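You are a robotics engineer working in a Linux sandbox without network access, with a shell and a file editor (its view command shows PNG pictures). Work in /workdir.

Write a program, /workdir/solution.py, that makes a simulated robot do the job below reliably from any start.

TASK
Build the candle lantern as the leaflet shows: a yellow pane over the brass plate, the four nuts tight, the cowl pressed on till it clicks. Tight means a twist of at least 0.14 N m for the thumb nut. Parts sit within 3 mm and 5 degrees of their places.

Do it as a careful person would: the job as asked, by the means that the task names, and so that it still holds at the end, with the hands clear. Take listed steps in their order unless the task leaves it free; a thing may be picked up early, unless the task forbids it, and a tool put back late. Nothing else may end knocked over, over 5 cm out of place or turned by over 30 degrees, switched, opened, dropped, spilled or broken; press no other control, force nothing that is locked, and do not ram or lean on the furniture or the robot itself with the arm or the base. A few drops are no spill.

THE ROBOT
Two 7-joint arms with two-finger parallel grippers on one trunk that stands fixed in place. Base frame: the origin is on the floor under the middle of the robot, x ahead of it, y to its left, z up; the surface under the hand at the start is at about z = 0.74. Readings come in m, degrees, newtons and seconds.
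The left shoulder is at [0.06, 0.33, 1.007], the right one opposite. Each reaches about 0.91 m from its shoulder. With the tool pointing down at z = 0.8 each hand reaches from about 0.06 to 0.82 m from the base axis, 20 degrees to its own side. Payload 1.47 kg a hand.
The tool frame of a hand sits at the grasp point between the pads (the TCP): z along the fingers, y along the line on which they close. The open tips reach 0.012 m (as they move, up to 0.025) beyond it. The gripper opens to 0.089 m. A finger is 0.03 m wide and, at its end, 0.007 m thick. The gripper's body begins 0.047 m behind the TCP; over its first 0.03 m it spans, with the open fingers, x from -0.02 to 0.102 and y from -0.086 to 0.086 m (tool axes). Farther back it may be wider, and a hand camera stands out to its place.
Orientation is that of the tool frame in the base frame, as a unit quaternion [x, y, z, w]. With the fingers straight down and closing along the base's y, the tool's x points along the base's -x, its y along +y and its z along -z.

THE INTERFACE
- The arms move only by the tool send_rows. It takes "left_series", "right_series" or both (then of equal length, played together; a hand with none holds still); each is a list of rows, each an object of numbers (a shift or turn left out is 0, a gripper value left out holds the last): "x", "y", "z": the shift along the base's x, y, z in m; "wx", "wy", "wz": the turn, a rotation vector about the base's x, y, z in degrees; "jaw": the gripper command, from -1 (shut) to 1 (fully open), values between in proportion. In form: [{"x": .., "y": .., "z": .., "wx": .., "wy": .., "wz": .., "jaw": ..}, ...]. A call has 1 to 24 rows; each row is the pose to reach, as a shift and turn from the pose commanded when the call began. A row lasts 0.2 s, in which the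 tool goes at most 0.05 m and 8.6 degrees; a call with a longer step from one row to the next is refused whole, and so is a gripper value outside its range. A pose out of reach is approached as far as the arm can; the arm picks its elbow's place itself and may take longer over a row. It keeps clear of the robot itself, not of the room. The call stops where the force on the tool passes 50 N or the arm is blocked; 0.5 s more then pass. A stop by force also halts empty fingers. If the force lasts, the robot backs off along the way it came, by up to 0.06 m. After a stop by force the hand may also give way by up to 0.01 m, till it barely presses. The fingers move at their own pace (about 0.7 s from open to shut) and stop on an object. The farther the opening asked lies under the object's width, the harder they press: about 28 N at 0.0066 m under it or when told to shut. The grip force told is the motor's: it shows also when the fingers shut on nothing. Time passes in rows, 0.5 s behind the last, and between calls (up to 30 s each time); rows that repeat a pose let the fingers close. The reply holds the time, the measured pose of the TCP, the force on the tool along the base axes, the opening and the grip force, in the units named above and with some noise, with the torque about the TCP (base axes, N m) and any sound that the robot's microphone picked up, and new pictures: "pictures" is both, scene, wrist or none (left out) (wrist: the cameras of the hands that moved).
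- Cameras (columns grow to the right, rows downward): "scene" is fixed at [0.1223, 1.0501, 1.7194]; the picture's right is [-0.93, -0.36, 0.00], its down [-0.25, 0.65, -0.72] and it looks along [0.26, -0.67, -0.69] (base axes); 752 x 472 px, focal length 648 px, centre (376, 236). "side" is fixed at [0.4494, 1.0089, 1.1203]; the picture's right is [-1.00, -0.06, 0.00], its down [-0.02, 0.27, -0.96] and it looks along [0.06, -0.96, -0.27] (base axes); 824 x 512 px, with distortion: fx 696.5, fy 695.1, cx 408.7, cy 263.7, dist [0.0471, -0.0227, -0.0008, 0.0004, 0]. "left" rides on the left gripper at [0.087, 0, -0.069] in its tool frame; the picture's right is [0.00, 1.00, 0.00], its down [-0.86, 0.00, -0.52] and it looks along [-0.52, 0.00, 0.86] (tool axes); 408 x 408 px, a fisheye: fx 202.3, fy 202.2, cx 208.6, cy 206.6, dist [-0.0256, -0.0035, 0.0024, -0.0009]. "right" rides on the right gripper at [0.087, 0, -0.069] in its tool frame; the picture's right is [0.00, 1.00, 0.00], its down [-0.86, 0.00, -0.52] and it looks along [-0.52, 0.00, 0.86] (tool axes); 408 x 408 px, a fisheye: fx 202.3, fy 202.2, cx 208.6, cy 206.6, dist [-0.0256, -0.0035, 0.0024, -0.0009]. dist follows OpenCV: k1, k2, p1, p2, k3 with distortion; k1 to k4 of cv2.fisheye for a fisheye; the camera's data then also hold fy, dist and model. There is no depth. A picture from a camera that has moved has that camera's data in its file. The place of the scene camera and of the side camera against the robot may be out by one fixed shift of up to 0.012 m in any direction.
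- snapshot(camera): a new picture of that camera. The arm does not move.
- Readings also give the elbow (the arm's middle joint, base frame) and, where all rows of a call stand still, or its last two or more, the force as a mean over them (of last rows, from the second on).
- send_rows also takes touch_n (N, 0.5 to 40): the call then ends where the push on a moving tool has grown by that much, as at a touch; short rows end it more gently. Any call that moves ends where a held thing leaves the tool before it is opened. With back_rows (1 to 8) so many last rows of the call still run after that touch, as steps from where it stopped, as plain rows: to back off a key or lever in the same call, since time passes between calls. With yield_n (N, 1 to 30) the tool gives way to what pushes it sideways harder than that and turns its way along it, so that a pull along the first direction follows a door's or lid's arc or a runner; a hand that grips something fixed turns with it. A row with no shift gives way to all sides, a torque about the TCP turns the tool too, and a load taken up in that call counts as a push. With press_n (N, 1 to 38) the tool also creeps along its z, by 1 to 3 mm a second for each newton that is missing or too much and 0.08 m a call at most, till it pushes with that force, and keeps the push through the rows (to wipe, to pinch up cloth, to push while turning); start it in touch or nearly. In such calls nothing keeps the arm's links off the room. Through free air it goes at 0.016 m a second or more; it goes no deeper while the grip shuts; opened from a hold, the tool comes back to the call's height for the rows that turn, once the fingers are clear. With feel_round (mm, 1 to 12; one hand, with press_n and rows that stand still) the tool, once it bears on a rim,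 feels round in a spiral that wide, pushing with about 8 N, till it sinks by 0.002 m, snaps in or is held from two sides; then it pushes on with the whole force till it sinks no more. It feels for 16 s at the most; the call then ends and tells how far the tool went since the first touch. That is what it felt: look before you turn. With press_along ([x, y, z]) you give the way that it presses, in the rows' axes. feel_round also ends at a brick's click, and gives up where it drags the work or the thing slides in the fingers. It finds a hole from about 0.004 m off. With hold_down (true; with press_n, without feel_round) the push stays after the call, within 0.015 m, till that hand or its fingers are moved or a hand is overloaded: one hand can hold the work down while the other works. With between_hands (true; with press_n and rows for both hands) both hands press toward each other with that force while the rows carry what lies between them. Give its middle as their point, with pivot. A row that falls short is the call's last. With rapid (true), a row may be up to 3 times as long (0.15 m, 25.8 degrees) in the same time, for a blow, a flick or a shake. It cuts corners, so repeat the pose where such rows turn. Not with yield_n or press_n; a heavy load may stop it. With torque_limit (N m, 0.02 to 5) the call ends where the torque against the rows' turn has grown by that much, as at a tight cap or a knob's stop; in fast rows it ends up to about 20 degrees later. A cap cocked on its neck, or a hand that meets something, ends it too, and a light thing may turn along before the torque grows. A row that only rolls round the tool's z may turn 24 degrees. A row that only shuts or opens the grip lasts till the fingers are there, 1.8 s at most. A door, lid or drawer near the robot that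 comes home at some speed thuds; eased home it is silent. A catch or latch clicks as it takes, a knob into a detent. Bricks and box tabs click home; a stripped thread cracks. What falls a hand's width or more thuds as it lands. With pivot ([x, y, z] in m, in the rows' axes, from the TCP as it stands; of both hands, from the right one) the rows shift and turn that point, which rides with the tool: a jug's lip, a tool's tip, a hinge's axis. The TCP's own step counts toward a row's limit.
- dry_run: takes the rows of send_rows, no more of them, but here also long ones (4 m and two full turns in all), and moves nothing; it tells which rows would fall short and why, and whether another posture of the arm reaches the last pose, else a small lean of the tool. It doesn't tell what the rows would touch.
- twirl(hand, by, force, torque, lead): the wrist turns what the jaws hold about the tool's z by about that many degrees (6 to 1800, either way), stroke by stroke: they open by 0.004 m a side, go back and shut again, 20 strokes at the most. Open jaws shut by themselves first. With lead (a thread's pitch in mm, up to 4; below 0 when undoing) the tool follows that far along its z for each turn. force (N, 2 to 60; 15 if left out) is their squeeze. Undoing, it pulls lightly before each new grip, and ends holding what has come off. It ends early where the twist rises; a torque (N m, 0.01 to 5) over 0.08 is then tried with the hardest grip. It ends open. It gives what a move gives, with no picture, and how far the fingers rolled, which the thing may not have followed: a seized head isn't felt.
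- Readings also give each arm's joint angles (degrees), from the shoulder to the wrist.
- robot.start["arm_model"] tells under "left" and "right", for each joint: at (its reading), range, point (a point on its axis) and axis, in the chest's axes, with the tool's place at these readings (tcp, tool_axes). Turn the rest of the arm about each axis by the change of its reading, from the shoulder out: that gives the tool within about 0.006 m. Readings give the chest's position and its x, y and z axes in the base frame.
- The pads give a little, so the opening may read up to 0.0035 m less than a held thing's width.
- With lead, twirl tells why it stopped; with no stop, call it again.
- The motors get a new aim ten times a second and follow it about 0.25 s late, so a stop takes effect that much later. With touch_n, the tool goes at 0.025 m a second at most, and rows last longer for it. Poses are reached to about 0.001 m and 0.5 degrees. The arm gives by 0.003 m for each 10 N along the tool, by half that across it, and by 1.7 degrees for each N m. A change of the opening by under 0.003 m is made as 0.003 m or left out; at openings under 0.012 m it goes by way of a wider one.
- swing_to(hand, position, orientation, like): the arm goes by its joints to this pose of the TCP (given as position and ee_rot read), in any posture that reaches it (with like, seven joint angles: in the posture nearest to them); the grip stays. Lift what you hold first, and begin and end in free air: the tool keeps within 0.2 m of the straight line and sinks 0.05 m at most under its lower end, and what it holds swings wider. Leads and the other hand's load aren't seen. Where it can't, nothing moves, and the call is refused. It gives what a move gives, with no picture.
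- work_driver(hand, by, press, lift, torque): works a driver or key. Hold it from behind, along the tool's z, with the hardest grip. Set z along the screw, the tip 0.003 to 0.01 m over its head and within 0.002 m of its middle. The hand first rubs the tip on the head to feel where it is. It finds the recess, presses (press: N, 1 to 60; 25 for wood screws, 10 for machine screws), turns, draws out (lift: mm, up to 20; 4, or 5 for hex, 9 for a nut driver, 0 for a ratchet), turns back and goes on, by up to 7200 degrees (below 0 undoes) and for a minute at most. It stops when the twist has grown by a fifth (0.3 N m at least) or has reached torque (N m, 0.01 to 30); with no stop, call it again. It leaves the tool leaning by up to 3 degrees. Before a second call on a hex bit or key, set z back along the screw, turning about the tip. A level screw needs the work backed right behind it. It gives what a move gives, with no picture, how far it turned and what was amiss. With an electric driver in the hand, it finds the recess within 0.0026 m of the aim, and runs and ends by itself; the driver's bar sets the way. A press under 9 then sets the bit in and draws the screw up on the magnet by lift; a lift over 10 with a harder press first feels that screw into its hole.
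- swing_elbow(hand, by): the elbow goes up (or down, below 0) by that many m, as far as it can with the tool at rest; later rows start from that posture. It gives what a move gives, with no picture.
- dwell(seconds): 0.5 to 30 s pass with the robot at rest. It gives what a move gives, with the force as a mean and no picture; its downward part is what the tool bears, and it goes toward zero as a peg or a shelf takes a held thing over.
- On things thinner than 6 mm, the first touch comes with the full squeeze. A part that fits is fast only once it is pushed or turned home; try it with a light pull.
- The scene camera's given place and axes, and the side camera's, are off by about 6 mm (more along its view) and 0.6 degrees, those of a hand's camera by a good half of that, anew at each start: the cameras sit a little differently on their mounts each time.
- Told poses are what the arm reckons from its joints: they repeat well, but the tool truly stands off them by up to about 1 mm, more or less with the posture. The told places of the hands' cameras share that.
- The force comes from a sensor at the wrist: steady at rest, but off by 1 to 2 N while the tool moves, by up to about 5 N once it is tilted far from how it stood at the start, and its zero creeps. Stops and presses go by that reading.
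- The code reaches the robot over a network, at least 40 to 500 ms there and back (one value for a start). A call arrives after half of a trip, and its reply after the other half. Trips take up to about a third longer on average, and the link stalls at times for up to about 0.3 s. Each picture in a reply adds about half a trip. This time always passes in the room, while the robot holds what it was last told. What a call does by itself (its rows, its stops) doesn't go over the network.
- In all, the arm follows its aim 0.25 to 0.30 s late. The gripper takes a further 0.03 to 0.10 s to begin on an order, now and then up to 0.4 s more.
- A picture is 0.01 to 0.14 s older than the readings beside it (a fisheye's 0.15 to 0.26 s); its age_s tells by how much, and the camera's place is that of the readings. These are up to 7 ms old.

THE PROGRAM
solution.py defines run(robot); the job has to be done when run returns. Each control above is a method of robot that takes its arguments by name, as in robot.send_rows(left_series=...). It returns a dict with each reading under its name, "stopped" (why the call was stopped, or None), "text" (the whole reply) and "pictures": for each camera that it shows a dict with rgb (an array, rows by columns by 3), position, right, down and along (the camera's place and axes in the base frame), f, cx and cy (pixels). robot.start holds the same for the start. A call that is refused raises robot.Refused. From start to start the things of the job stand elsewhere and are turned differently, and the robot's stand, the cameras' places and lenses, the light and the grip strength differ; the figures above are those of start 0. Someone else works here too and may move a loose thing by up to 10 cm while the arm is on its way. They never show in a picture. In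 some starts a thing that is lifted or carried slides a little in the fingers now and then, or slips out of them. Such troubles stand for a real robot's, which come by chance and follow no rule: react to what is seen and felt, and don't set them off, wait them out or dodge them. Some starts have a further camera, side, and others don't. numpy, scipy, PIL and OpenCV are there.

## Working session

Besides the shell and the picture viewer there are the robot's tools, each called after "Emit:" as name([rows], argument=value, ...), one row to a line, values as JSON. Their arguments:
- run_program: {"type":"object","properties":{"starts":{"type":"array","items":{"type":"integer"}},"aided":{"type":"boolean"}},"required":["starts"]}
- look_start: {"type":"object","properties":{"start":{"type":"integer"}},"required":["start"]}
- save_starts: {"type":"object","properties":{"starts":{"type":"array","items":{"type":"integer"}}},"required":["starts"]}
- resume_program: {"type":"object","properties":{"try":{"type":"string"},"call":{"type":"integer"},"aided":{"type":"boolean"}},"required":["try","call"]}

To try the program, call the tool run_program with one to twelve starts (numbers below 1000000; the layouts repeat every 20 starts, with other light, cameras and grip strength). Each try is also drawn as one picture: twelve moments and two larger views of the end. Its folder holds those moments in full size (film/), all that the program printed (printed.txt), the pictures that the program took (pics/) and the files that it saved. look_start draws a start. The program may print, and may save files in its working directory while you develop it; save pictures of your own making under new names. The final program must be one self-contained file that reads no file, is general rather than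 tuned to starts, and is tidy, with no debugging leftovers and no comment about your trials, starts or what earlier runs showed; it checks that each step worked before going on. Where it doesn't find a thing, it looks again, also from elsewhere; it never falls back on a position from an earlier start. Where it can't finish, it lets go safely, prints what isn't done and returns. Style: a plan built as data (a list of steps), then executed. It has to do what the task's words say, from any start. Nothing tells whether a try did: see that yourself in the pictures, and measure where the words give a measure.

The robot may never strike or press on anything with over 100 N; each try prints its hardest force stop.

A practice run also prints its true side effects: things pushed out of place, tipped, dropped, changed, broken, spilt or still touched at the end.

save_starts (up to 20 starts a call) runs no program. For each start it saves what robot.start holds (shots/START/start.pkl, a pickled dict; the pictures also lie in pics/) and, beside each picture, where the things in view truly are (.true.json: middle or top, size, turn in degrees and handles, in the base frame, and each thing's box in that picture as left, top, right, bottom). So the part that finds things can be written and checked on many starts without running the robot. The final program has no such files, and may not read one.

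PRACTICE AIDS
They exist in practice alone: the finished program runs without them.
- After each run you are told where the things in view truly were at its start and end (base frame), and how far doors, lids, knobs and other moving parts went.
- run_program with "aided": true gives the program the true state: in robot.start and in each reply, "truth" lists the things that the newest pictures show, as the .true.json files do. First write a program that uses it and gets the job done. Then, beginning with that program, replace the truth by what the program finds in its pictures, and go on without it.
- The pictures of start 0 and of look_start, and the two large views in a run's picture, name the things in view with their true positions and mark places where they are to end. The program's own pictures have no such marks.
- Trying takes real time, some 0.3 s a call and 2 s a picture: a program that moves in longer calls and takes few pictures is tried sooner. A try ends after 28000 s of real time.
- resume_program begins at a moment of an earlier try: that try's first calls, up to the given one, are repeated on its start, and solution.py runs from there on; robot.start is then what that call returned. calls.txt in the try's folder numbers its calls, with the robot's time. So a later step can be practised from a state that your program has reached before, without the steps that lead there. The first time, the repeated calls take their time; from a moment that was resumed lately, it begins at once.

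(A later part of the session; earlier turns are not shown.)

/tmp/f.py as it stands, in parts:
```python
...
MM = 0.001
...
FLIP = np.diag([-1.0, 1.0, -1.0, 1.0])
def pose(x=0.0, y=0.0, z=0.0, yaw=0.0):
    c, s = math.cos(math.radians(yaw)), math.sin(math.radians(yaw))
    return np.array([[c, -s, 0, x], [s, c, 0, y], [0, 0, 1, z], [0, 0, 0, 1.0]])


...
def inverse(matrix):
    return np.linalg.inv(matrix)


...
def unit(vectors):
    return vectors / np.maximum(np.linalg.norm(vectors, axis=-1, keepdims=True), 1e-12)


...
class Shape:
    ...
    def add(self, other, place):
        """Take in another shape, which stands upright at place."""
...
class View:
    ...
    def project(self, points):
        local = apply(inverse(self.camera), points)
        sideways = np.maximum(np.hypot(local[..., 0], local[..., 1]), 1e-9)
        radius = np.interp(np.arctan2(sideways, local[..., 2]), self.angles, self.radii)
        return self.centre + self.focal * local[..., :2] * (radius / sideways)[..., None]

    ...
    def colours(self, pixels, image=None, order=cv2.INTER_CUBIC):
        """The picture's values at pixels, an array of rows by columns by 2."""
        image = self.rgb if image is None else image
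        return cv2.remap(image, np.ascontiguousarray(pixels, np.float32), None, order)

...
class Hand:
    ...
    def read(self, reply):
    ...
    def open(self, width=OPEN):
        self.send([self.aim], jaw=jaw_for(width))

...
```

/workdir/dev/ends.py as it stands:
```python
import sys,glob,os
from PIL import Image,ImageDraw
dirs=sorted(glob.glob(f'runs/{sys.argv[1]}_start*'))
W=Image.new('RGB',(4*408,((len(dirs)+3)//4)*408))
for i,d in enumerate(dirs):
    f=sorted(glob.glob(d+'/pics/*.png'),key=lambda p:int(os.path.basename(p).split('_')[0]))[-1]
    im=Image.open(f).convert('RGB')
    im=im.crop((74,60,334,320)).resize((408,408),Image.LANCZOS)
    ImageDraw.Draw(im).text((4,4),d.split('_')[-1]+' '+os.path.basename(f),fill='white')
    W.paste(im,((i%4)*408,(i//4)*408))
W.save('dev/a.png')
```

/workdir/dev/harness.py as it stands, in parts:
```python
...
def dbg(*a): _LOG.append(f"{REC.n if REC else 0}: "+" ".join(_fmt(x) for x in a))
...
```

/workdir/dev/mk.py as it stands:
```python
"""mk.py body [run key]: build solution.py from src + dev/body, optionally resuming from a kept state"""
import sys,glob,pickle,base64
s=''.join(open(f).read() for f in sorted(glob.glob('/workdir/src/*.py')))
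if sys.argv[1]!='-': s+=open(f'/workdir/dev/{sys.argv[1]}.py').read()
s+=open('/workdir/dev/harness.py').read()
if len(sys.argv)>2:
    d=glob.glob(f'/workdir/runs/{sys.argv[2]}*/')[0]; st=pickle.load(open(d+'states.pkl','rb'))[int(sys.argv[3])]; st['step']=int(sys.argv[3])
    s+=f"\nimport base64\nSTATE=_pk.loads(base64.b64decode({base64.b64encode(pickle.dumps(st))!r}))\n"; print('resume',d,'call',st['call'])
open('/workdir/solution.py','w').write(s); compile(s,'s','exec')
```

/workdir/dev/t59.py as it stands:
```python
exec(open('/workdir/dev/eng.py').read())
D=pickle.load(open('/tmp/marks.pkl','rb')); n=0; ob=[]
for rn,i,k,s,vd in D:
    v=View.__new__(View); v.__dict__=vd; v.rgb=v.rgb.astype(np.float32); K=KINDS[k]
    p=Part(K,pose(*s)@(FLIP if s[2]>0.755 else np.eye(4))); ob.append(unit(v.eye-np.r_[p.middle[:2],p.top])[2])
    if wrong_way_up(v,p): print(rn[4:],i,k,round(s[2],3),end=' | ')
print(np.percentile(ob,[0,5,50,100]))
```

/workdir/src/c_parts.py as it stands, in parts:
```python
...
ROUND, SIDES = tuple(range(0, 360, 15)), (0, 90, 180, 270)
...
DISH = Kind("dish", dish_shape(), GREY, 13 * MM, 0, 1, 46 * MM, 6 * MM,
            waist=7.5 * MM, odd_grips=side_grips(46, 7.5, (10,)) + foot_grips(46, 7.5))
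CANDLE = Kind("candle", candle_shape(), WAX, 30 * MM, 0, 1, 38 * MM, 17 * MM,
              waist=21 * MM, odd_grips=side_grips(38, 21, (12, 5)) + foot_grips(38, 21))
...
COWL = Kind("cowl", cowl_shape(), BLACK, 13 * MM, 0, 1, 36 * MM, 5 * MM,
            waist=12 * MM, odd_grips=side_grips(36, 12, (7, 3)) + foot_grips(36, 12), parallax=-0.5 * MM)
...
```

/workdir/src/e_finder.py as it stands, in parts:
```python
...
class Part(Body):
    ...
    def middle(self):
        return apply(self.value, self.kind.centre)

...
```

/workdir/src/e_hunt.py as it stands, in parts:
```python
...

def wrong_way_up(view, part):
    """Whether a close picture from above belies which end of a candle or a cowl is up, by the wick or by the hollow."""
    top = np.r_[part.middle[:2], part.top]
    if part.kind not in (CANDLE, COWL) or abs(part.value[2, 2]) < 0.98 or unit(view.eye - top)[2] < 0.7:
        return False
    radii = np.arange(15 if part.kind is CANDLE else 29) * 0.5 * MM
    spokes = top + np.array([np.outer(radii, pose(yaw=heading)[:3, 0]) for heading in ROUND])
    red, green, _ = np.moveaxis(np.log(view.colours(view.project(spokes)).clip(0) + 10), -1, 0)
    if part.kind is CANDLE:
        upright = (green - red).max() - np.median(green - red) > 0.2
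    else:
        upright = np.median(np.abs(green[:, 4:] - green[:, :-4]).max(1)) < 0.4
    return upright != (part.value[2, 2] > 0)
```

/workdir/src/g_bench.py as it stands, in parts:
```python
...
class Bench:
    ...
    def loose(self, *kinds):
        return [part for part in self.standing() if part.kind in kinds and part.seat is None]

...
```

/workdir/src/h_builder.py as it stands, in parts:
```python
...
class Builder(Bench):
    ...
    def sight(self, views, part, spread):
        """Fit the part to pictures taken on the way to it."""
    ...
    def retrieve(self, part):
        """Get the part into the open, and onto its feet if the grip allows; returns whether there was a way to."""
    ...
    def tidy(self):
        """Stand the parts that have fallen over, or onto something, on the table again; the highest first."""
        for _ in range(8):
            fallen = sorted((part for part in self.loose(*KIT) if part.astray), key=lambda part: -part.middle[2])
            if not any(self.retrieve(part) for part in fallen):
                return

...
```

```bash
cd /workdir; cat dev/ed.py; python - <<'E'
exec(open('dev/ed.py').read())
s=open('src/e_hunt.py').read()
i=s.index('def wrong_way_up')
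s=s[:i]+'''def wrong_way_up(view, part):
    """Whether a close picture from above belies which end of a round part is up, by its wick or by its hollow."""
    top, radius = np.r_[part.middle[:2], part.top], {CANDLE: 7.0, COWL: 14.0, DISH: 21.5}.get(part.kind)
    if not radius or abs(part.value[2, 2]) < 0.98 or unit(view.eye - top)[2] < 0.7:
        return False
    radii = np.arange(0, radius + 0.1, 0.5) * MM
    spokes = top + np.array([np.outer(radii, pose(yaw=heading)[:3, 0]) for heading in ROUND])
    red, green, _ = np.moveaxis(np.log(view.colours(view.project(spokes)).clip(0) + 10), -1, 0)
    wick, brink = (green - red).max() - np.median(green - red), np.median(np.abs(green[:, 4:] - green[:, :-4]).max(1))
    dbg("NOTE way up", part.kind.name, wick, brink, part.value[2, 2])
    return {CANDLE: wick > 0.2, COWL: brink < 0.4, DISH: brink > 0.17}[part.kind] != (part.value[2, 2] > 0)
'''
open('src/e_hunt.py','w').write(s)
E
cat > dev/x6.py <<'E'

_install=Builder.install; _done=set()
def _inst(b,seat):
    if seat.kind in (DISH,CANDLE,COWL) and seat.kind not in _done:
        _done.add(seat.kind)
        part=b.loose(seat.kind)[0]
        part.value=part.value@pose(z=part.kind.height)@FLIP
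        dbg('INJECT flip',part.kind.name)
        part.hunted=False
        _sight=b.sight; b.sight=lambda views,p,spread: None if p is part and False else _keep(b,_sight,views,p,spread)
        try: b.retrieve(part)
        finally: part.hunted=True; del b.sight
        b.tidy()
    return _install(b,seat)
def _keep(b,sight,views,p,spread):
    flip=pose(z=p.kind.height)@FLIP
    p.value=p.value@inverse(flip)
    sight(views,p,spread)
    p.value=p.value@flip
Builder.install=_inst
E
python dev/t59.py; python dev/mk.py x6
```

```text
def sub(p,*pairs):
    p='/workdir/src/'+p; s=open(p).read()
    for a,b in zip(pairs[::2],pairs[1::2]):
        assert a in s,(p,a[:70])
        s=s.replace(a,b)
    open(p,'w').write(s)
def between(p,a,b,new):
    p='/workdir/src/'+p; s=open(p).read(); i=s.index(a); j=s.index(b,i+1) if b else len(s)
    open(p,'w').write(s[:i]+new+s[j:])
start87 1094 cowl 0.74 | start87 1240 cowl 0.74 | start274 375 candle 0.813 | start274 417 candle 0.739 | start301 897 cowl 0.74 | start301 1046 cowl 0.74 | start301 1223 cowl 0.74 | start301 1360 cowl 0.74 | start301 1540 cowl 0.739 | start301 1706 cowl 0.74 | start301 1876 cowl 0.74 | [0.64 0.78 0.8  0.98]
```

Emit:
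run_program(starts=[321,322,323,324,325,326])

```text
start 321: the program ran to its end; ended at 2100 s after 1089 calls; force stops 0; side effects: none; picture: runs/038_start321/film.png
truly, at the start (base frame, m): lantern base middle [0.718, 0.059, 0.802], turned -64.0 degrees; candle dish middle [0.495, 0.025, 0.748], turned 112.0 degrees; stub candle middle [0.672, -0.319, 0.762], turned -106.0 degrees; grooved post middle [0.472, 0.363, 0.795], turned -79.0 degrees; yellow pane middle [0.604, 0.236, 0.791], turned -103.0 degrees; grooved post middle [0.482, 0.314, 0.795], turned 101.0 degrees; teal pane middle [0.638, 0.227, 0.791], turned -103.0 degrees; grooved post middle [0.492, 0.265, 0.795], turned 11.0 degrees; yellow pane middle [0.706, 0.211, 0.791], turned -103.0 degrees; grooved post middle [0.502, 0.216, 0.795], turned -79.0 degrees; teal pane middle [0.672, 0.219, 0.791], turned -103.0 degrees; top frame middle [0.665, -0.138, 0.745], turned -67.0 degrees; copper hood middle [0.487, -0.335, 0.765], turned -110.0 degrees; thumb nut middle [0.474, -0.204, 0.747], turned -60.0 degrees; thumb nut middle [0.534, -0.122, 0.747], turned 23.0 degrees; thumb nut middle [0.428, 0.153, 0.747], turned -54.0 degrees
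truly, at the end (base frame, m): lantern base middle [0.6, 0.09, 0.802], turned -69.0 degrees; candle dish middle [0.6, 0.089, 0.761], turned 134.0 degrees; stub candle middle [0.6, 0.089, 0.779], turned -51.0 degrees; grooved post middle [0.541, 0.116, 0.798], turned -70.0 degrees; yellow pane middle [0.644, 0.106, 0.799], turned 111.0 degrees; grooved post middle [0.66, 0.063, 0.798], turned 111.0 degrees; teal pane middle [0.583, 0.132, 0.799], turned -159.0 degrees; grooved post middle [0.574, 0.03, 0.798], turned 21.0 degrees; yellow pane middle [0.557, 0.073, 0.799], turned 111.0 degrees; grooved post middle [0.627, 0.149, 0.798], turned -159.0 degrees; teal pane middle [0.616, 0.046, 0.799], turned -159.0 degrees; top frame middle [0.601, 0.089, 0.848], turned 22.0 degrees; copper hood middle [0.601, 0.089, 0.871], turned -68.0 degrees; thumb nut middle [0.541, 0.116, 0.86], turned -58.0 degrees; thumb nut middle [0.66, 0.064, 0.86], turned 12.0 degrees; thumb nut middle [0.574, 0.03, 0.86], turned -155.0 degrees
Trouble in step 'the dish into the recess': the dish is the other way up.
Trouble in step 'the candle into the dish': the candle is the other way up.
Trouble in step 'nut 4 onto its rod': the nut slipped out of the fingers.
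Trouble in step 'the cowl onto the chimney': the cowl is the other way up.
SLID 3 hops 25 calls 1089 real 1193 cpu 131

start 322: the program ran to its end; ended at 2551 s after 1268 calls; force stops 0; side effects: none; picture: runs/038_start322/film.png
truly, at the start (base frame, m): lantern base middle [0.457, 0.171, 0.802], turned 81.0 degrees; candle dish middle [0.316, 0.041, 0.748], turned -37.0 degrees; stub candle middle [0.433, -0.208, 0.762], turned 33.0 degrees; grooved post middle [0.288, 0.472, 0.795], turned -80.0 degrees; yellow pane middle [0.47, 0.319, 0.791], turned -53.0 degrees; grooved post middle [0.297, 0.422, 0.795], turned 100.0 degrees; teal pane middle [0.498, 0.34, 0.791], turned -53.0 degrees; grooved post middle [0.306, 0.373, 0.795], turned 10.0 degrees; yellow pane middle [0.554, 0.382, 0.791], turned -53.0 degrees; grooved post middle [0.315, 0.324, 0.795], turned -80.0 degrees; teal pane middle [0.526, 0.361, 0.791], turned -53.0 degrees; top frame middle [0.474, -0.03, 0.745], turned 10.0 degrees; copper hood middle [0.33, -0.319, 0.765], turned -51.0 degrees; thumb nut middle [0.28, -0.02, 0.747], turned -104.0 degrees; thumb nut middle [0.338, -0.142, 0.747], turned -121.0 degrees; thumb nut middle [0.64, -0.146, 0.747], turned 141.0 degrees
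truly, at the end (base frame, m): lantern base middle [0.459, 0.172, 0.802], turned 76.0 degrees; candle dish middle [0.458, 0.171, 0.761], turned -54.0 degrees; stub candle middle [0.458, 0.171, 0.779], turned 70.0 degrees; grooved post middle [0.493, 0.116, 0.798], turned 76.0 degrees; yellow pane middle [0.504, 0.16, 0.799], turned -104.0 degrees; grooved post middle [0.515, 0.205, 0.798], turned 166.0 degrees; teal pane middle [0.47, 0.217, 0.799], turned -14.0 degrees; grooved post middle [0.425, 0.228, 0.798], turned -104.0 degrees; yellow pane middle [0.414, 0.182, 0.799], turned -104.0 degrees; grooved post middle [0.403, 0.138, 0.798], turned -13.0 degrees; teal pane middle [0.448, 0.127, 0.799], turned -14.0 degrees; top frame middle [0.459, 0.172, 0.848], turned 76.0 degrees; copper hood middle [0.459, 0.171, 0.871], turned -14.0 degrees; thumb nut middle [0.515, 0.205, 0.86], turned -22.0 degrees; thumb nut middle [0.426, 0.227, 0.86], turned -107.0 degrees; thumb nut middle [0.404, 0.138, 0.86], turned 171.0 degrees
Trouble in step 'the dish into the recess': the dish is the other way up.
Trouble in step 'the candle into the dish': the candle is the other way up.
Trouble in step 'the frame over the rods': the frame slipped out of the fingers.
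Trouble in step 'nut 3 onto its rod': the nut slipped out of the fingers.
Trouble in step 'nut 4 onto its rod': the nut slipped out of the fingers.
Trouble in step 'nut 4 onto its rod': the nut slipped out of the fingers.
Trouble in step 'the cowl onto the chimney': the cowl is the other way up.
SLID 0 hops 27 calls 1268 real 1383 cpu 176

start 323: the program ran to its end; ended at 2408 s after 1076 calls; force stops 0; side effects: none; picture: runs/038_start323/film.png
truly, at the start (base frame, m): lantern base middle [0.595, 0.031, 0.802], turned 121.0 degrees; candle dish middle [0.368, -0.044, 0.748], turned 125.0 degrees; stub candle middle [0.431, -0.122, 0.762], turned -28.0 degrees; grooved post middle [0.366, 0.27, 0.795], turned -76.0 degrees; yellow pane middle [0.482, 0.219, 0.791], turned -101.0 degrees; grooved post middle [0.379, 0.221, 0.795], turned 104.0 degrees; teal pane middle [0.516, 0.212, 0.791], turned -101.0 degrees; grooved post middle [0.391, 0.173, 0.795], turned 14.0 degrees; yellow pane middle [0.585, 0.198, 0.791], turned -101.0 degrees; grooved post middle [0.403, 0.124, 0.795], turned -76.0 degrees; teal pane middle [0.55, 0.205, 0.791], turned -101.0 degrees; top frame middle [0.55, -0.235, 0.745], turned -78.0 degrees; copper hood middle [0.345, -0.371, 0.765], turned -43.0 degrees; thumb nut middle [0.327, 0.023, 0.747], turned 42.0 degrees; thumb nut middle [0.366, -0.242, 0.747], turned -111.0 degrees; thumb nut middle [0.597, -0.108, 0.747], turned 150.0 degrees
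truly, at the end (base frame, m): lantern base middle [0.598, 0.028, 0.802], turned 122.0 degrees; candle dish middle [0.598, 0.028, 0.761], turned 125.0 degrees; stub candle middle [0.598, 0.028, 0.779], turned 4.0 degrees; grooved post middle [0.661, 0.013, 0.798], turned 122.0 degrees; yellow pane middle [0.637, 0.051, 0.799], turned -58.0 degrees; grooved post middle [0.584, -0.036, 0.798], turned 32.0 degrees; teal pane middle [0.574, 0.066, 0.799], turned 32.0 degrees; grooved post middle [0.535, 0.042, 0.798], turned -58.0 degrees; yellow pane middle [0.559, 0.003, 0.799], turned -58.0 degrees; grooved post middle [0.613, 0.091, 0.798], turned -148.0 degrees; teal pane middle [0.623, -0.012, 0.799], turned 32.0 degrees; top frame middle [0.598, 0.028, 0.848], turned -58.0 degrees; copper hood middle [0.597, 0.027, 0.871], turned 32.0 degrees; thumb nut middle [0.661, 0.013, 0.86], turned 55.0 degrees; thumb nut middle [0.583, -0.036, 0.86], turned -141.0 degrees; thumb nut middle [0.613, 0.091, 0.86], turned 178.0 degrees
Trouble in step 'the dish into the recess': the dish is the other way up.
Trouble in step 'the candle into the dish': the candle is the other way up.
Trouble in step 'the cowl onto the chimney': the cowl is not between the fingers.
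Trouble in step 'the cowl onto the chimney': the cowl is the other way up.
SLID 0 hops 24 calls 1076 real 1293 cpu 105

start 324: the program ran to its end; ended at 2806 s after 1225 calls; force stops 0; side effects: none; picture: runs/038_start324/film.png
truly, at the start (base frame, m): lantern base middle [0.688, 0.046, 0.802], turned 143.0 degrees; candle dish middle [0.362, 0.12, 0.748], turned -169.0 degrees; stub candle middle [0.453, 0.102, 0.762], turned -23.0 degrees; grooved post middle [0.429, 0.365, 0.795], turned -90.0 degrees; yellow pane middle [0.502, 0.258, 0.791], turned -107.0 degrees; grooved post middle [0.429, 0.315, 0.795], turned 90.0 degrees; teal pane middle [0.536, 0.248, 0.791], turned -107.0 degrees; grooved post middle [0.429, 0.265, 0.795], turned 0.0 degrees; yellow pane middle [0.603, 0.227, 0.791], turned -107.0 degrees; grooved post middle [0.429, 0.215, 0.795], turned -90.0 degrees; teal pane middle [0.569, 0.237, 0.791], turned -107.0 degrees; top frame middle [0.571, -0.132, 0.745], turned -100.0 degrees; copper hood middle [0.507, -0.395, 0.765], turned -89.0 degrees; thumb nut middle [0.388, -0.012, 0.747], turned -54.0 degrees; thumb nut middle [0.758, -0.272, 0.747], turned 152.0 degrees; thumb nut middle [0.486, -0.022, 0.747], turned 97.0 degrees
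truly, at the end (base frame, m): lantern base middle [0.611, 0.085, 0.802], turned 138.0 degrees; candle dish middle [0.612, 0.085, 0.761], turned -92.0 degrees; stub candle middle [0.612, 0.084, 0.779], turned -34.0 degrees; grooved post middle [0.676, 0.088, 0.798], turned 138.0 degrees; yellow pane middle [0.642, 0.12, 0.799], turned 137.0 degrees; grooved post middle [0.614, 0.02, 0.798], turned 47.0 degrees; teal pane middle [0.578, 0.116, 0.799], turned -132.0 degrees; grooved post middle [0.609, 0.15, 0.798], turned -131.0 degrees; yellow pane middle [0.58, 0.051, 0.799], turned 137.0 degrees; grooved post middle [0.547, 0.082, 0.798], turned -44.0 degrees; teal pane middle [0.645, 0.053, 0.799], turned -133.0 degrees; top frame middle [0.612, 0.086, 0.848], turned -43.0 degrees; copper hood middle [0.611, 0.086, 0.871], turned -43.0 degrees; thumb nut middle [0.676, 0.088, 0.86], turned -67.0 degrees; thumb nut middle [0.614, 0.02, 0.86], turned 142.0 degrees; thumb nut middle [0.546, 0.082, 0.86], turned 130.0 degrees
Trouble in step 'the dish into the recess': the dish is not where it was.
Trouble in step 'the candle into the dish': the candle is the other way up.
Trouble in step 'nut 2 onto its rod': the nut slipped out of the fingers.
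Trouble in step 'the hood into the frame': the hood slipped out of the fingers.
Trouble in step 'the cowl onto the chimney': the cowl is the other way up.
Trouble in step 'the cowl onto the chimney': the cowl slipped out of the fingers.
SLID 3 hops 36 calls 1225 real 1458 cpu 166

start 325: the program ran to its end; ended at 2234 s after 1110 calls; force stops 0; side effects: none; picture: runs/038_start325/film.png
truly, at the start (base frame, m): lantern base middle [0.477, 0.109, 0.802], turned 80.0 degrees; candle dish middle [0.303, -0.055, 0.748], turned -92.0 degrees; stub candle middle [0.598, -0.167, 0.762], turned 113.0 degrees; grooved post middle [0.356, 0.265, 0.795], turned -93.0 degrees; yellow pane middle [0.486, 0.277, 0.791], turned -76.0 degrees; grooved post middle [0.354, 0.215, 0.795], turned 87.0 degrees; teal pane middle [0.52, 0.285, 0.791], turned -76.0 degrees; grooved post middle [0.352, 0.165, 0.795], turned -3.0 degrees; yellow pane middle [0.588, 0.302, 0.791], turned -76.0 degrees; grooved post middle [0.349, 0.115, 0.795], turned -93.0 degrees; teal pane middle [0.554, 0.294, 0.791], turned -76.0 degrees; top frame middle [0.472, -0.08, 0.745], turned 57.0 degrees; copper hood middle [0.308, -0.176, 0.765], turned 79.0 degrees; thumb nut middle [0.573, -0.261, 0.747], turned -136.0 degrees; thumb nut middle [0.294, -0.305, 0.747], turned 45.0 degrees; thumb nut middle [0.309, 0.017, 0.747], turned -173.0 degrees
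truly, at the end (base frame, m): lantern base middle [0.478, 0.109, 0.802], turned 77.0 degrees; candle dish middle [0.478, 0.109, 0.761], turned -44.0 degrees; stub candle middle [0.477, 0.11, 0.779], turned -96.0 degrees; grooved post middle [0.534, 0.144, 0.798], turned 167.0 degrees; yellow pane middle [0.433, 0.119, 0.799], turned -103.0 degrees; grooved post middle [0.514, 0.054, 0.798], turned 77.0 degrees; teal pane middle [0.489, 0.155, 0.799], turned -13.0 degrees; grooved post middle [0.423, 0.074, 0.798], turned -11.0 degrees; yellow pane middle [0.523, 0.098, 0.799], turned -103.0 degrees; grooved post middle [0.444, 0.165, 0.798], turned -103.0 degrees; teal pane middle [0.468, 0.065, 0.799], turned -13.0 degrees; top frame middle [0.478, 0.11, 0.848], turned 77.0 degrees; copper hood middle [0.478, 0.111, 0.871], turned 77.0 degrees; thumb nut middle [0.423, 0.075, 0.86], turned -180.0 degrees; thumb nut middle [0.444, 0.164, 0.86], turned 62.0 degrees; thumb nut middle [0.513, 0.054, 0.86], turned 141.0 degrees
Trouble in step 'the dish into the recess': the dish is the other way up.
Trouble in step 'the candle into the dish': the candle is the other way up.
Trouble in step 'the candle into the dish': the candle is not where it was.
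Trouble in step 'the cowl onto the chimney': the cowl is not between the fingers.
SLID 0 hops 28 calls 1110 real 1259 cpu 127

start 326: the program ran to its end; ended at 2226 s after 1078 calls; force stops 0; side effects: none; picture: runs/038_start326/film.png
truly, at the start (base frame, m): lantern base middle [0.585, 0.052, 0.802], turned -160.0 degrees; candle dish middle [0.343, -0.144, 0.748], turned -105.0 degrees; stub candle middle [0.638, -0.219, 0.762], turned -20.0 degrees; grooved post middle [0.378, 0.34, 0.795], turned -90.0 degrees; yellow pane middle [0.471, 0.204, 0.791], turned -68.0 degrees; grooved post middle [0.379, 0.29, 0.795], turned 90.0 degrees; teal pane middle [0.503, 0.217, 0.791], turned -68.0 degrees; grooved post middle [0.379, 0.24, 0.795], turned 0.0 degrees; yellow pane middle [0.568, 0.243, 0.791], turned -68.0 degrees; grooved post middle [0.379, 0.19, 0.795], turned -90.0 degrees; teal pane middle [0.535, 0.23, 0.791], turned -68.0 degrees; top frame middle [0.465, -0.126, 0.745], turned -19.0 degrees; copper hood middle [0.489, -0.333, 0.765], turned -176.0 degrees; thumb nut middle [0.71, -0.018, 0.747], turned 139.0 degrees; thumb nut middle [0.409, -0.302, 0.747], turned -48.0 degrees; thumb nut middle [0.333, -0.058, 0.747], turned -174.0 degrees
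truly, at the end (base frame, m): lantern base middle [0.59, 0.052, 0.802], turned -163.0 degrees; candle dish middle [0.59, 0.052, 0.761], turned -130.0 degrees; stub candle middle [0.59, 0.052, 0.779], turned -4.0 degrees; grooved post middle [0.533, 0.083, 0.798], turned -72.0 degrees; yellow pane middle [0.604, 0.007, 0.799], turned 17.0 degrees; grooved post middle [0.621, 0.109, 0.798], turned -163.0 degrees; teal pane middle [0.635, 0.065, 0.799], turned -73.0 degrees; grooved post middle [0.56, -0.006, 0.798], turned 16.0 degrees; yellow pane middle [0.577, 0.096, 0.799], turned 17.0 degrees; grooved post middle [0.648, 0.021, 0.798], turned 107.0 degrees; teal pane middle [0.547, 0.038, 0.799], turned -73.0 degrees; top frame middle [0.591, 0.052, 0.848], turned 17.0 degrees; copper hood middle [0.59, 0.052, 0.871], turned -163.0 degrees; thumb nut middle [0.648, 0.021, 0.86], turned 36.0 degrees; thumb nut middle [0.56, -0.006, 0.86], turned -33.0 degrees; thumb nut middle [0.621, 0.109, 0.86], turned 172.0 degrees
Trouble in step 'the dish into the recess': the dish is not where it was.
Trouble in step 'the candle into the dish': the candle is the other way up.
Trouble in step 'the cowl onto the chimney': the cowl is not between the fingers.
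Trouble in step 'the cowl onto the chimney': the cowl is the other way up.
SLID 0 hops 27 calls 1078 real 1222 cpu 120
```

```bash
cd /workdir; grep -hE "way up|INJECT|hunt \[(dish|cowl|candle)|gone|TROUBLE.*(dish|cowl|candle)|pressed|NOTE (over|retrieve \[(dish|cowl|candle))" runs/038_*/dbg.txt | cut -c1-140 | grep -v "NOTE over" | head -150; python dev/ends.py 038
```

```text
55: INJECT flip dish
55: NOTE retrieve [dish [493.61  24.96 755.96] yaw -0.50 n [0.   0.01] sup 0.70/257] 3.818 left odd 0 0
109: NOTE way up dish 0.020797968 0.07691407 1
109: TROUBLE Trouble the dish is the other way up 
110: NOTE retrieve [dish [459.66 -60.03 755.96] yaw 150.00 n [0.   0.01] sup 0.55/302] 3.335 left odd 0 0
115: NOTE way up dish 0.022495031 0.07514787 -1
165: NOTE way up dish 0.017657757 0.38141418 1
186: INJECT flip candle
186: NOTE retrieve [candle [ 673.13 -320.34  784.16] yaw -0.50 n [ 0.02 -0.  ] sup 0.96/197] 3.338 right odd 0 0
233: NOTE way up candle 0.025074959 0.022465229 1
233: TROUBLE Trouble the candle is the other way up 
234: NOTE retrieve [candle [444.96 -75.32 783.52] yaw 120.00 n [0.02 0.02] sup 1.00/218] 3.339 left odd 0 0
239: NOTE way up candle 0.030519962 0.025538683 -1
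283: NOTE way up candle 0.5459161 0.13080144 1
1026: INJECT flip cowl
1026: NOTE retrieve [cowl [791.86 -92.78 763.54] yaw -0.50 n [-0.02  0.01] sup 0.97/186] 18.6 right  30 30
1052: NOTE retrieve [cowl [ 685.85 -105.25  760.72] yaw 0.00 n [-0.  0.] sup 0.62/144] 4.3 right odd 0 0
1057: NOTE way up cowl 0.04033768 0.11098337 -1
1057: TROUBLE Trouble the cowl is the other way up 
1063: NOTE way up cowl 0.04642558 0.104866505 1
1081: pressed True [0.1 1.  3.8]
30: INJECT flip dish
30: NOTE retrieve [dish [316.25  40.49 756.1 ] yaw -0.50 n [-0.  0.] sup 0.65/218] 3.366 right odd 0 0
82: NOTE way up dish 0.020563126 0.042547464 1
82: TROUBLE Trouble the dish is the other way up 
83: NOTE retrieve [dish [ 549.58 -166.28  755.23] yaw 150.00 n [0.01 0.  ] sup 0.67/302] 3.584 right odd 0 0
88: NOTE way up dish 0.01892662 0.035619974 -1
130: NOTE way up dish 0.034885406 0.43600035 1
147: INJECT flip candle
147: NOTE retrieve [candle [ 432.12 -208.29  784.14] yaw -0.50 n [0.01 0.01] sup 0.99/291] 3.344 left odd 0 0
201: NOTE way up candle 0.061295986 0.07991886 1
201: TROUBLE Trouble the candle is the other way up 
202: NOTE retrieve [candle [ 428.95 -180.04  783.66] yaw 120.00 n [0.03 0.02] sup 1.00/222] 3.347 left odd 0 0
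207: NOTE way up candle 0.06445527 0.05780554 -1
252: NOTE way up candle 0.52087045 0.14579606 1
1148: INJECT flip cowl
1148: NOTE retrieve [cowl [ 501.69 -251.92  763.68] yaw -0.50 n [-0.01  0.02] sup 1.00/178] 3.343 right odd 0 0
1195: NOTE way up cowl 0.20206356 0.8976581 1
1195: TROUBLE Trouble the cowl is the other way up 
1196: NOTE retrieve [cowl [430.34 -75.06 763.93] yaw 150.00 n [-0.01  0.  ] sup 0.85/143] 3.338 left odd 0 0
1204: NOTE way up cowl 0.12065101 1.3457043 -1
1245: NOTE way up cowl 0.07817149 0.14146113 1
1262: pressed True [-0.3  0.8  2.6]
33: INJECT flip dish
33: NOTE retrieve [dish [368.67 -44.97 756.  ] yaw -0.50 n [0.01 0.  ] sup 0.65/173] 3.343 left odd 0 0
85: NOTE way up dish 0.01739788 0.036852837 1
85: TROUBLE Trouble the dish is the other way up 
86: NOTE retrieve [dish [430.8 -14.2 755.3] yaw -150.00 n [0.01 0.  ] sup 0.64/304] 3.404 right odd 0 0
91: NOTE way up dish 0.017551184 0.03568864 -1
134: NOTE way up dish 0.0425539 0.4069817 1
153: INJECT flip candle
153: NOTE retrieve [candle [ 431.19 -122.51  783.92] yaw -0.50 n [0.07 0.03] sup 1.00/293] 3.341 right odd 0 0
199: NOTE way up candle 0.059101105 0.08517015 1
199: TROUBLE Trouble the candle is the other way up 
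200: NOTE retrieve [candle [428.92 -74.52 782.96] yaw 150.00 n [-0.01  0.  ] sup 0.99/219] 3.339 left odd 0 0
208: NOTE way up candle 0.046461105 0.025245905 -1
248: NOTE way up candle 0.77055824 0.28648102 1
953: INJECT flip cowl
953: NOTE retrieve [cowl [ 692.88 -100.35  763.83] yaw -0.50 n [-0.01 -0.01] sup 1.00/159] 4.91 right odd 0 0
978: TROUBLE Lost the cowl is not between the fingers 
1007: NOTE retrieve [cowl [ 429.4  -120.26  758.74] yaw 60.00 n [-0.  0.] sup 0.42/194] 3.334 right odd 0 0
1012: NOTE way up cowl 0.07171917 0.13798857 -1
1012: TROUBLE Trouble the cowl is the other way up 
1013: NOTE retrieve [cowl [ 428.15 -120.84  735.68] yaw 60.00 n [ 0. -0.] sup 0.46/196] 0.3434 left  180 0
1021: NOTE way up cowl 0.032182455 0.16376185 1
1047: NOTE way up cowl 0.021779299 0.19111443 1
1068: pressed True [ 2.7 -1.3  3.1]
58: INJECT flip dish
58: NOTE retrieve [dish [361.67 119.8  756.13] yaw -0.50 n [ 0.01 -0.01] sup 0.63/188] 3.399 left odd 0 0
63: TROUBLE Lost the dish is not where it was 
74: NOTE hunt [dish [418.33  57.28 740.07] yaw 27.93 n [-0. -0.] sup 0.66/241] tilt 0 0.64 1.11  
84: NOTE hunt [dish [418.2   57.69 739.92] yaw -152.41 n [-0.01 -0.  ] sup 0.70/436] tilt 0 0.69 1.15  
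90: NOTE way up dish 0.021428585 0.4090364 1
108: INJECT flip candle
108: NOTE retrieve [candle [453.44 102.66 784.04] yaw -0.50 n [ 0.   -0.04] sup 0.97/301] 3.497 right odd 0 0
159: NOTE way up candle 0.05578041 0.048625708 1
159: TROUBLE Trouble the candle is the other way up 
160: NOTE retrieve [candle [428.87 -89.39 783.61] yaw 180.00 n [ 0. -0.] sup 1.00/202] 3.339 right odd 0 0
169: NOTE way up candle 0.050877333 0.03708291 -1
213: NOTE way up candle 0.49723792 0.08822274 1
1096: INJECT flip cowl
1096: NOTE retrieve [cowl [ 594.24 -302.97  763.14] yaw -0.50 n [-0.01  0.  ] sup 0.99/182] 3.34 right odd 0 0
1143: NOTE way up cowl 0.15563774 1.1586338 1
1143: TROUBLE Trouble the cowl is the other way up 
1144: NOTE retrieve [cowl [430.45 -74.61 764.02] yaw 120.00 n [0.   0.01] sup 0.85/136] 3.339 left odd 0 0
1149: NOTE way up cowl 0.09552729 1.3260912 -1
1171: TROUBLE Lost the cowl slipped out of the fingers 
1183: NOTE hunt [cowl [ 430.89 -118.85  764.04] yaw 32.29 n [0. 0.] sup 0.72/195] tilt 180 0.62 0.39  
1195: NOTE hunt [cowl [ 430.91 -119.15  739.57] yaw -95.83 n [-0.  0.] sup 1.00/306] tilt 0 0.94 0.73  
1203: NOTE way up cowl 0.040674925 0.1938417 1
1219: pressed True [ 1.8 -1.1  3. ]
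30: INJECT flip dish
30: NOTE retrieve [dish [301.97 -56.77 755.82] yaw -0.50 n [-0.   -0.01] sup 0.63/206] 3.339 left odd 0 0
82: NOTE way up dish 0.017348051 0.0969286 1
82: TROUBLE Trouble the dish is the other way up 
83: NOTE retrieve [dish [ 414.12 -225.1   755.13] yaw 150.00 n [ 0.02 -0.  ] sup 0.52/303] 3.436 right odd 0 0
88: NOTE way up dish 0.01631403 0.041514874 -1
134: NOTE way up dish 0.03528142 0.36175823 1
154: INJECT flip candle
154: NOTE retrieve [candle [ 597.74 -166.76  783.68] yaw -0.50 n [-0.03 -0.03] sup 1.00/278] 3.397 right odd 0 0
209: NOTE way up candle 0.057151794 0.056283474 1
209: TROUBLE Trouble the candle is the other way up 
210: NOTE retrieve [candle [ 415.6  -210.69  783.33] yaw 120.00 n [0.01 0.  ] sup 1.00/218] 3.354 right odd 0 0
218: NOTE way up candle 0.039794922 0.057585955 -1
264: TROUBLE Lost the candle is not where it was 
280: NOTE hunt [candle [ 378.83 -262.18  739.72] yaw -139.41 n [-0.  0.] sup 0.98/313] tilt 0 0.98 1.03  
293: NOTE hunt [candle [ 378.94 -261.79  739.51] yaw 138.58 n [-0.01 -0.01] sup 0.98/518] tilt 0 0.98 1.02  
298: NOTE way up candle 0.5895395 0.06525755 1
1014: INJECT flip cowl
1014: NOTE retrieve [cowl [ 492.41 -336.87  763.25] yaw -0.50 n [-0.03  0.02] sup 1.00/183] 3.337 right odd 0 0
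1039: TROUBLE Lost the cowl is not between the fingers 
1056: gone [cowl [ 430.07 -119.95  758.39] yaw 30.00 n [ 0. -0.] sup 0.39/196]
1056: NOTE hunt [cowl [ 430.04 -119.88  739.47] yaw -51.30 n [0. 0.] sup 0.99/204] tilt 0 0.93 0.72  
1066: NOTE hunt [cowl [ 430.2  -119.9   739.36] yaw -61.37 n [ 0. -0.] sup 1.00/314] tilt 0 0.95 0.76  
1082: NOTE way up cowl 0.055414557 0.10447192 1
1102: pressed True [ 1.8 -0.1  3.7]
34: INJECT flip dish
34: NOTE retrieve [dish [ 343.5  -146.7   755.93] yaw -0.50 n [-0.01 -0.01] sup 0.52/187] 3.501 right odd 0 0
43: TROUBLE Lost the dish is not where it was 
57: NOTE hunt [dish [315.83 -96.17 740.08] yaw 176.88 n [-0.01  0.  ] sup 0.67/278] tilt 0 0.65 1.14  
69: NOTE hunt [dish [315.68 -96.28 740.02] yaw 157.63 n [-0.01 -0.  ] sup 0.74/530] tilt 0 0.72 1.17  
74: NOTE way up dish 0.022984266 0.38129783 1
90: INJECT flip candle
90: NOTE retrieve [candle [ 638.44 -219.46  784.14] yaw -0.50 n [-0.03 -0.02] sup 0.99/243] 3.343 right odd 0 0
137: NOTE way up candle 0.037843704 0.0419724 1
137: TROUBLE Trouble the candle is the other way up 
138: NOTE retrieve [candle [355.21  29.41 783.26] yaw 150.00 n [-0.01  0.02] sup 1.00/219] 3.345 right odd 0 0
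143: NOTE way up candle 0.03145194 0.039587617 -1
185: NOTE way up candle 0.7521789 0.15501404 1
958: INJECT flip cowl
958: NOTE retrieve [cowl [ 337.64 -276.63  763.43] yaw -0.50 n [ 0.01 -0.  ] sup 1.00/191] 3.341 right odd 0 0
986: TROUBLE Lost the cowl is not between the fingers 
1013: NOTE retrieve [cowl [ 429.69 -119.77  758.76] yaw 15.00 n [0. 0.] sup 0.46/198] 3.334 right odd 0 0
1018: NOTE way up cowl 0.04581535 0.09262657 -1
1018: TROUBLE Trouble the cowl is the other way up 
1019: NOTE retrieve [cowl [ 428.39 -120.82  735.71] yaw 15.00 n [-0.   -0.01] sup 0.46/204] 0.3434 left  180 0
1029: NOTE way up cowl 0.088326216 0.16490984 1
1054: NOTE way up cowl 0.064642906 0.19675446 1
1071: pressed True [ 1.1 -0.3  3.1]
```

View /workdir/dev/a.png

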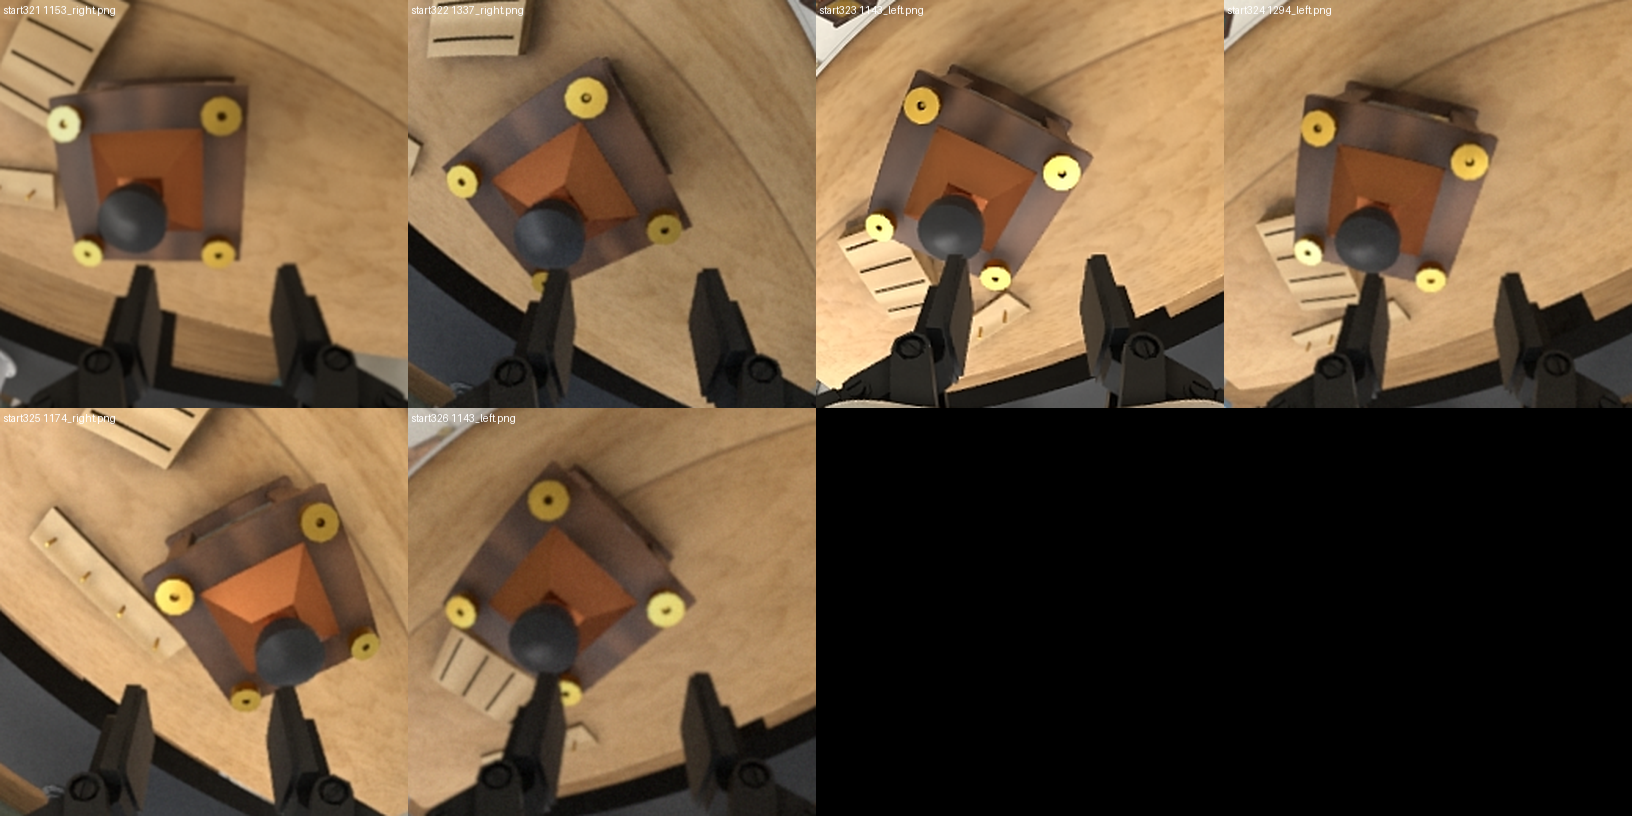

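```bash
cd /workdir; python dev/final.py /tmp/final.py; awk 'length>140{print FILENAME": "FNR": "length": "$0}' /tmp/final.py; cat src/a_geometry.py src/b_shapes.py
```

```text
2212 lines 114227 bytes; longest 144 over140 3 over120 57
/tmp/final.py: 1057: 144:             buried = sum(np.mean(shape.distance(apply(inverse(place) @ part.value, kind.shape.surface[0])) < -3 * MM) for shape, place in scene)
/tmp/final.py: 1834: 141:         tops = apply(part.value, 0.7 * points + 0.3 * (part.kind.centre + normals * ((points - part.kind.centre) * normals).sum(1)[:, None]))
/tmp/final.py: 2001: 141:             return way.cost < 6 and way.hand.reaches(at_height(place @ way.grip.place, self.travel_height(way.grip.place[2, 3])), EASY_REACH)
"""Build the candle lantern.

The hand cameras find the parts by fitting their shapes to the pictures. The leaflet's steps are a list (make_plan),
which run works through. Each step is checked by sight, touch or sound; after a trouble the robot frees its hands,
looks for what has moved or fallen, stands it up and tries the step again.
"""
import contextlib
import functools
import itertools
import math
from dataclasses import dataclass

import cv2
import numpy as np
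from scipy import ndimage
from scipy.spatial.transform import Rotation

# ---------------------------------------------------------------------------
# Poses: 4 x 4 matrices, lengths in metres, angles in degrees
# ---------------------------------------------------------------------------

MM = 0.001
UP = np.array([0.0, 0.0, 1.0])
FLIP = np.diag([-1.0, 1.0, -1.0, 1.0])


def pose(x=0.0, y=0.0, z=0.0, yaw=0.0):
    c, s = math.cos(math.radians(yaw)), math.sin(math.radians(yaw))
    return np.array([[c, -s, 0, x], [s, c, 0, y], [0, 0, 1, z], [0, 0, 0, 1.0]])


def downward(x, y, z, yaw):
    """A tool pose with the fingers straight down; at yaw 0 the camera is on the robot's side."""
    return pose(x, y, z, yaw) @ FLIP


def compose(rotation, position):
    matrix = np.eye(4)
    matrix[:3, :3], matrix[:3, 3] = rotation, position
    return matrix


def turn(vector):
    """The pose that only turns, by a rotation vector in degrees."""
    return compose(Rotation.from_rotvec(vector, degrees=True).as_matrix(), 0.0)


def inverse(matrix):
    return np.linalg.inv(matrix)


def apply(matrix, points):
    return np.asarray(points) @ matrix[:3, :3].T + matrix[:3, 3]


def shifted(matrix, x=0.0, y=0.0, z=0.0):
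    return pose(x, y, z) @ matrix


def at_height(matrix, z):
    return shifted(matrix, z=z - matrix[2, 3])


def yaw_of(matrix):
    return math.degrees(math.atan2(-matrix[0, 1], matrix[1, 1]))


def tilt_of(matrix):
    return math.degrees(math.acos(min(1.0, max(-1.0, matrix[2, 2]))))


def lean_of(tool):
    return 180.0 - tilt_of(tool)


def unleaned(tool):
    return downward(*tool[:3, 3], yaw_of(tool))


def drawn_back(tool, distance):
    return tool @ pose(z=-distance)


def wrap(angle, period=360.0):
    return (angle + period / 2) % period - period / 2


def difference(goal, start):
    """Shift and rotation vector (degrees), in base axes, that lead from start to goal."""
    rotation = Rotation.from_matrix(goal[:3, :3] @ start[:3, :3].T)
    return goal[:3, 3] - start[:3, 3], rotation.as_rotvec(degrees=True)


def nudged(matrix, step):
    """The pose after a step (shift, rotation vector in radians) along its own axes."""
    return matrix @ compose(Rotation.from_rotvec(step[3:]).as_matrix(), step[:3])


def offset_from(reference, matrix):
    """The inverse of nudged."""
    local = inverse(reference) @ matrix
    return np.r_[local[:3, 3], Rotation.from_matrix(local[:3, :3]).as_rotvec()]


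def unit(vectors):
    return vectors / np.maximum(np.linalg.norm(vectors, axis=-1, keepdims=True), 1e-12)


def apart(a, b):
    """The distance between two poses, seen from above."""
    return float(np.linalg.norm(a[:2, 3] - b[:2, 3]))


# ---------------------------------------------------------------------------
# Shapes: convex solids (for hiding and clearance) and the edges that a camera sees
# ---------------------------------------------------------------------------

TABLE, WOOD, BRASS, TIN, WAX, COPPER, BLACK, YELLOW, TEAL, HOLE, PALE, THREAD, GREY, PAPER, ROBOT = range(15)


def rectangle(half_x, half_y, x=0.0, y=0.0):
    return np.array([[x + half_x, y + half_y], [x - half_x, y + half_y],
                     [x - half_x, y - half_y], [x + half_x, y - half_y]])


def polygon(radius, x=0.0, y=0.0, sides=20):
    angles = np.arange(sides) * 2 * np.pi / sides
    return np.c_[x + radius * np.cos(angles), y + radius * np.sin(angles)]


class Shape:
    """A rigid thing in its own frame, whose origin is the middle of its foot."""

    def __init__(self):
        self.solids, self.lines, self.rings, self.drums = [], [], [], []

    def solid(self, material, low, z0, z1, high=None, smooth=False):
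        """A convex solid between the outline low at z0 and the outline high at z1."""
        a = np.c_[low, np.full(len(low), z0)]
        b = np.c_[low if high is None else high, np.full(len(low), z1)]
        sides = unit(np.cross(np.roll(a, -1, 0) - a, b - a))
        normals = np.vstack([UP, -UP, sides])
        offsets = np.r_[z1, -z0, (sides * a).sum(1)]
        faces = np.round((normals + 1) * 2) @ [1, 5, 25]
        if smooth:
            faces[2:] = 125
        corners = np.vstack([a, b])
        middle = corners.mean(0)
        radius = np.linalg.norm(corners - middle, axis=1).max()
        self.solids.append((material, normals, offsets, faces, middle, radius, corners))
        return self

    def outline(self, points, z):
        loop = np.c_[points, np.full(len(points), z)]
        self.lines += list(zip(loop, np.roll(loop, -1, 0)))
        return self

    def cage(self, low, z0, z1, high=None):
        high = low if high is None else high
        self.lines += [(np.r_[a, z0], np.r_[b, z1]) for a, b in zip(low, high)]
        return self.outline(low, z0).outline(high, z1)

    def block(self, material, low, z0, z1, high=None):
        return self.solid(material, low, z0, z1, high).cage(low, z0, z1, high)

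    def ring(self, radius, z, x=0.0, y=0.0):
        self.rings.append((x, y, z, radius))
        return self

    def drum(self, material, radius, z0, z1, x=0.0, y=0.0, rims=True):
        self.solid(material, polygon(radius, x, y, 24 if radius > 5 * MM else 10), z0, z1, smooth=True)
        self.drums.append((x, y, z0, z1, radius))
        return self.ring(radius, z0, x, y).ring(radius, z1, x, y) if rims else self

    def add(self, other, place):
        """Take in another shape, which stands upright at place."""
        rotation, shift = place[:3, :3], place[:3, 3]
        for material, normals, offsets, faces, middle, radius, corners in other.solids:
            normals = normals @ rotation.T
            self.solids.append((material, normals, offsets + normals @ shift, faces,
                                apply(place, middle), radius, apply(place, corners)))
        self.lines += [(apply(place, a), apply(place, b)) for a, b in other.lines]
        self.rings += [(*apply(place, ring[:3]), ring[3]) for ring in other.rings]
        self.drums += [(*apply(place, (x, y, z0)), z1 + shift[2], radius) for x, y, z0, z1, radius in other.drums]
        return self

    def distance(self, points):
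        """Roughly how far points are outside the shape."""
        return np.min([(points @ normals.T - offsets).max(1) for _, normals, offsets, *_ in self.solids], 0)

    def corners(self):
        return np.vstack([solid[6] for solid in self.solids])

    def surface(self):
        """Points strewn evenly over the outside, and the normals there."""
        corners, skin = self.corners(), 0.5 * MM
        points = np.random.default_rng(0).uniform(corners.min(0) - skin, corners.max(0) + skin, (40000, 3))
        points = points[np.abs(self.distance(points) - skin / 2) < skin / 2][:360]
        slopes = [self.distance(points + 1e-6 * axis) - self.distance(points) for axis in np.eye(3)]
        return points, unit(np.transpose(slopes))

    def edge_points(self, eye, step):
        """Points along all edges for a camera at eye, their directions, and the edge that each is on."""
        lines = list(self.lines)
        for x, y, z0, z1, radius in self.drums:
            distance = math.hypot(eye[0] - x, eye[1] - y)
            if distance > 1.2 * radius:
                for sign in (1, -1):
                    angle = math.atan2(eye[1] - y, eye[0] - x) + sign * math.acos(radius / distance)
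                    foot = [x + radius * math.cos(angle), y + radius * math.sin(angle)]
                    lines.append((np.r_[foot, z0], np.r_[foot, z1]))
        points, directions = [], []
        for a, b in lines:
            count = max(1, round(math.dist(a, b) / step))
            points.append(a + np.outer((np.arange(count) + 0.5) / count, b - a))
            directions.append(np.tile(unit(b - a), (count, 1)))
        for x, y, z, radius in self.rings:
            count = 6 * max(2, round(radius / step))
            for spokes in np.split(np.c_[polygon(1.0, sides=count), np.zeros(count)], 6):
                points.append([x, y, z] + radius * spokes)
                directions.append(np.cross(UP, spokes))
        labels = np.repeat(np.arange(len(points)), [len(edge) for edge in points])
        return np.vstack(points), np.vstack(directions), labels


def cast(scene, eye, rays):
    """Distance, material and face of what each ray meets first; scene lists (shape, pose)."""
    depth = np.full(len(rays), np.inf)
    material = np.full(len(rays), TABLE)
    face = np.zeros(len(rays))
    for shape, place in scene:
        origin, local = apply(inverse(place), eye), rays @ place[:3, :3]
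        for kind, normals, offsets, faces, middle, radius, _ in shape.solids:
            to_middle = middle - origin
            along = local @ to_middle
            near = np.flatnonzero((to_middle @ to_middle - along ** 2 < radius ** 2) & (along > -radius))
            if not len(near):
                continue
            slope = local[near] @ normals.T
            slope[np.abs(slope) < 1e-9] = 1e-9
            reach = (offsets - normals @ origin) / slope
            entries = np.where(slope < 0, reach, -np.inf)
            entry = entries.max(1)
            hit = (entry < np.where(slope > 0, reach, np.inf).min(1)) & (entry > 0) & (entry < depth[near])
            index = near[hit]
            depth[index], material[index], face[index] = entry[hit], kind, faces[entries[hit].argmax(1)]
    return depth, material, face
```

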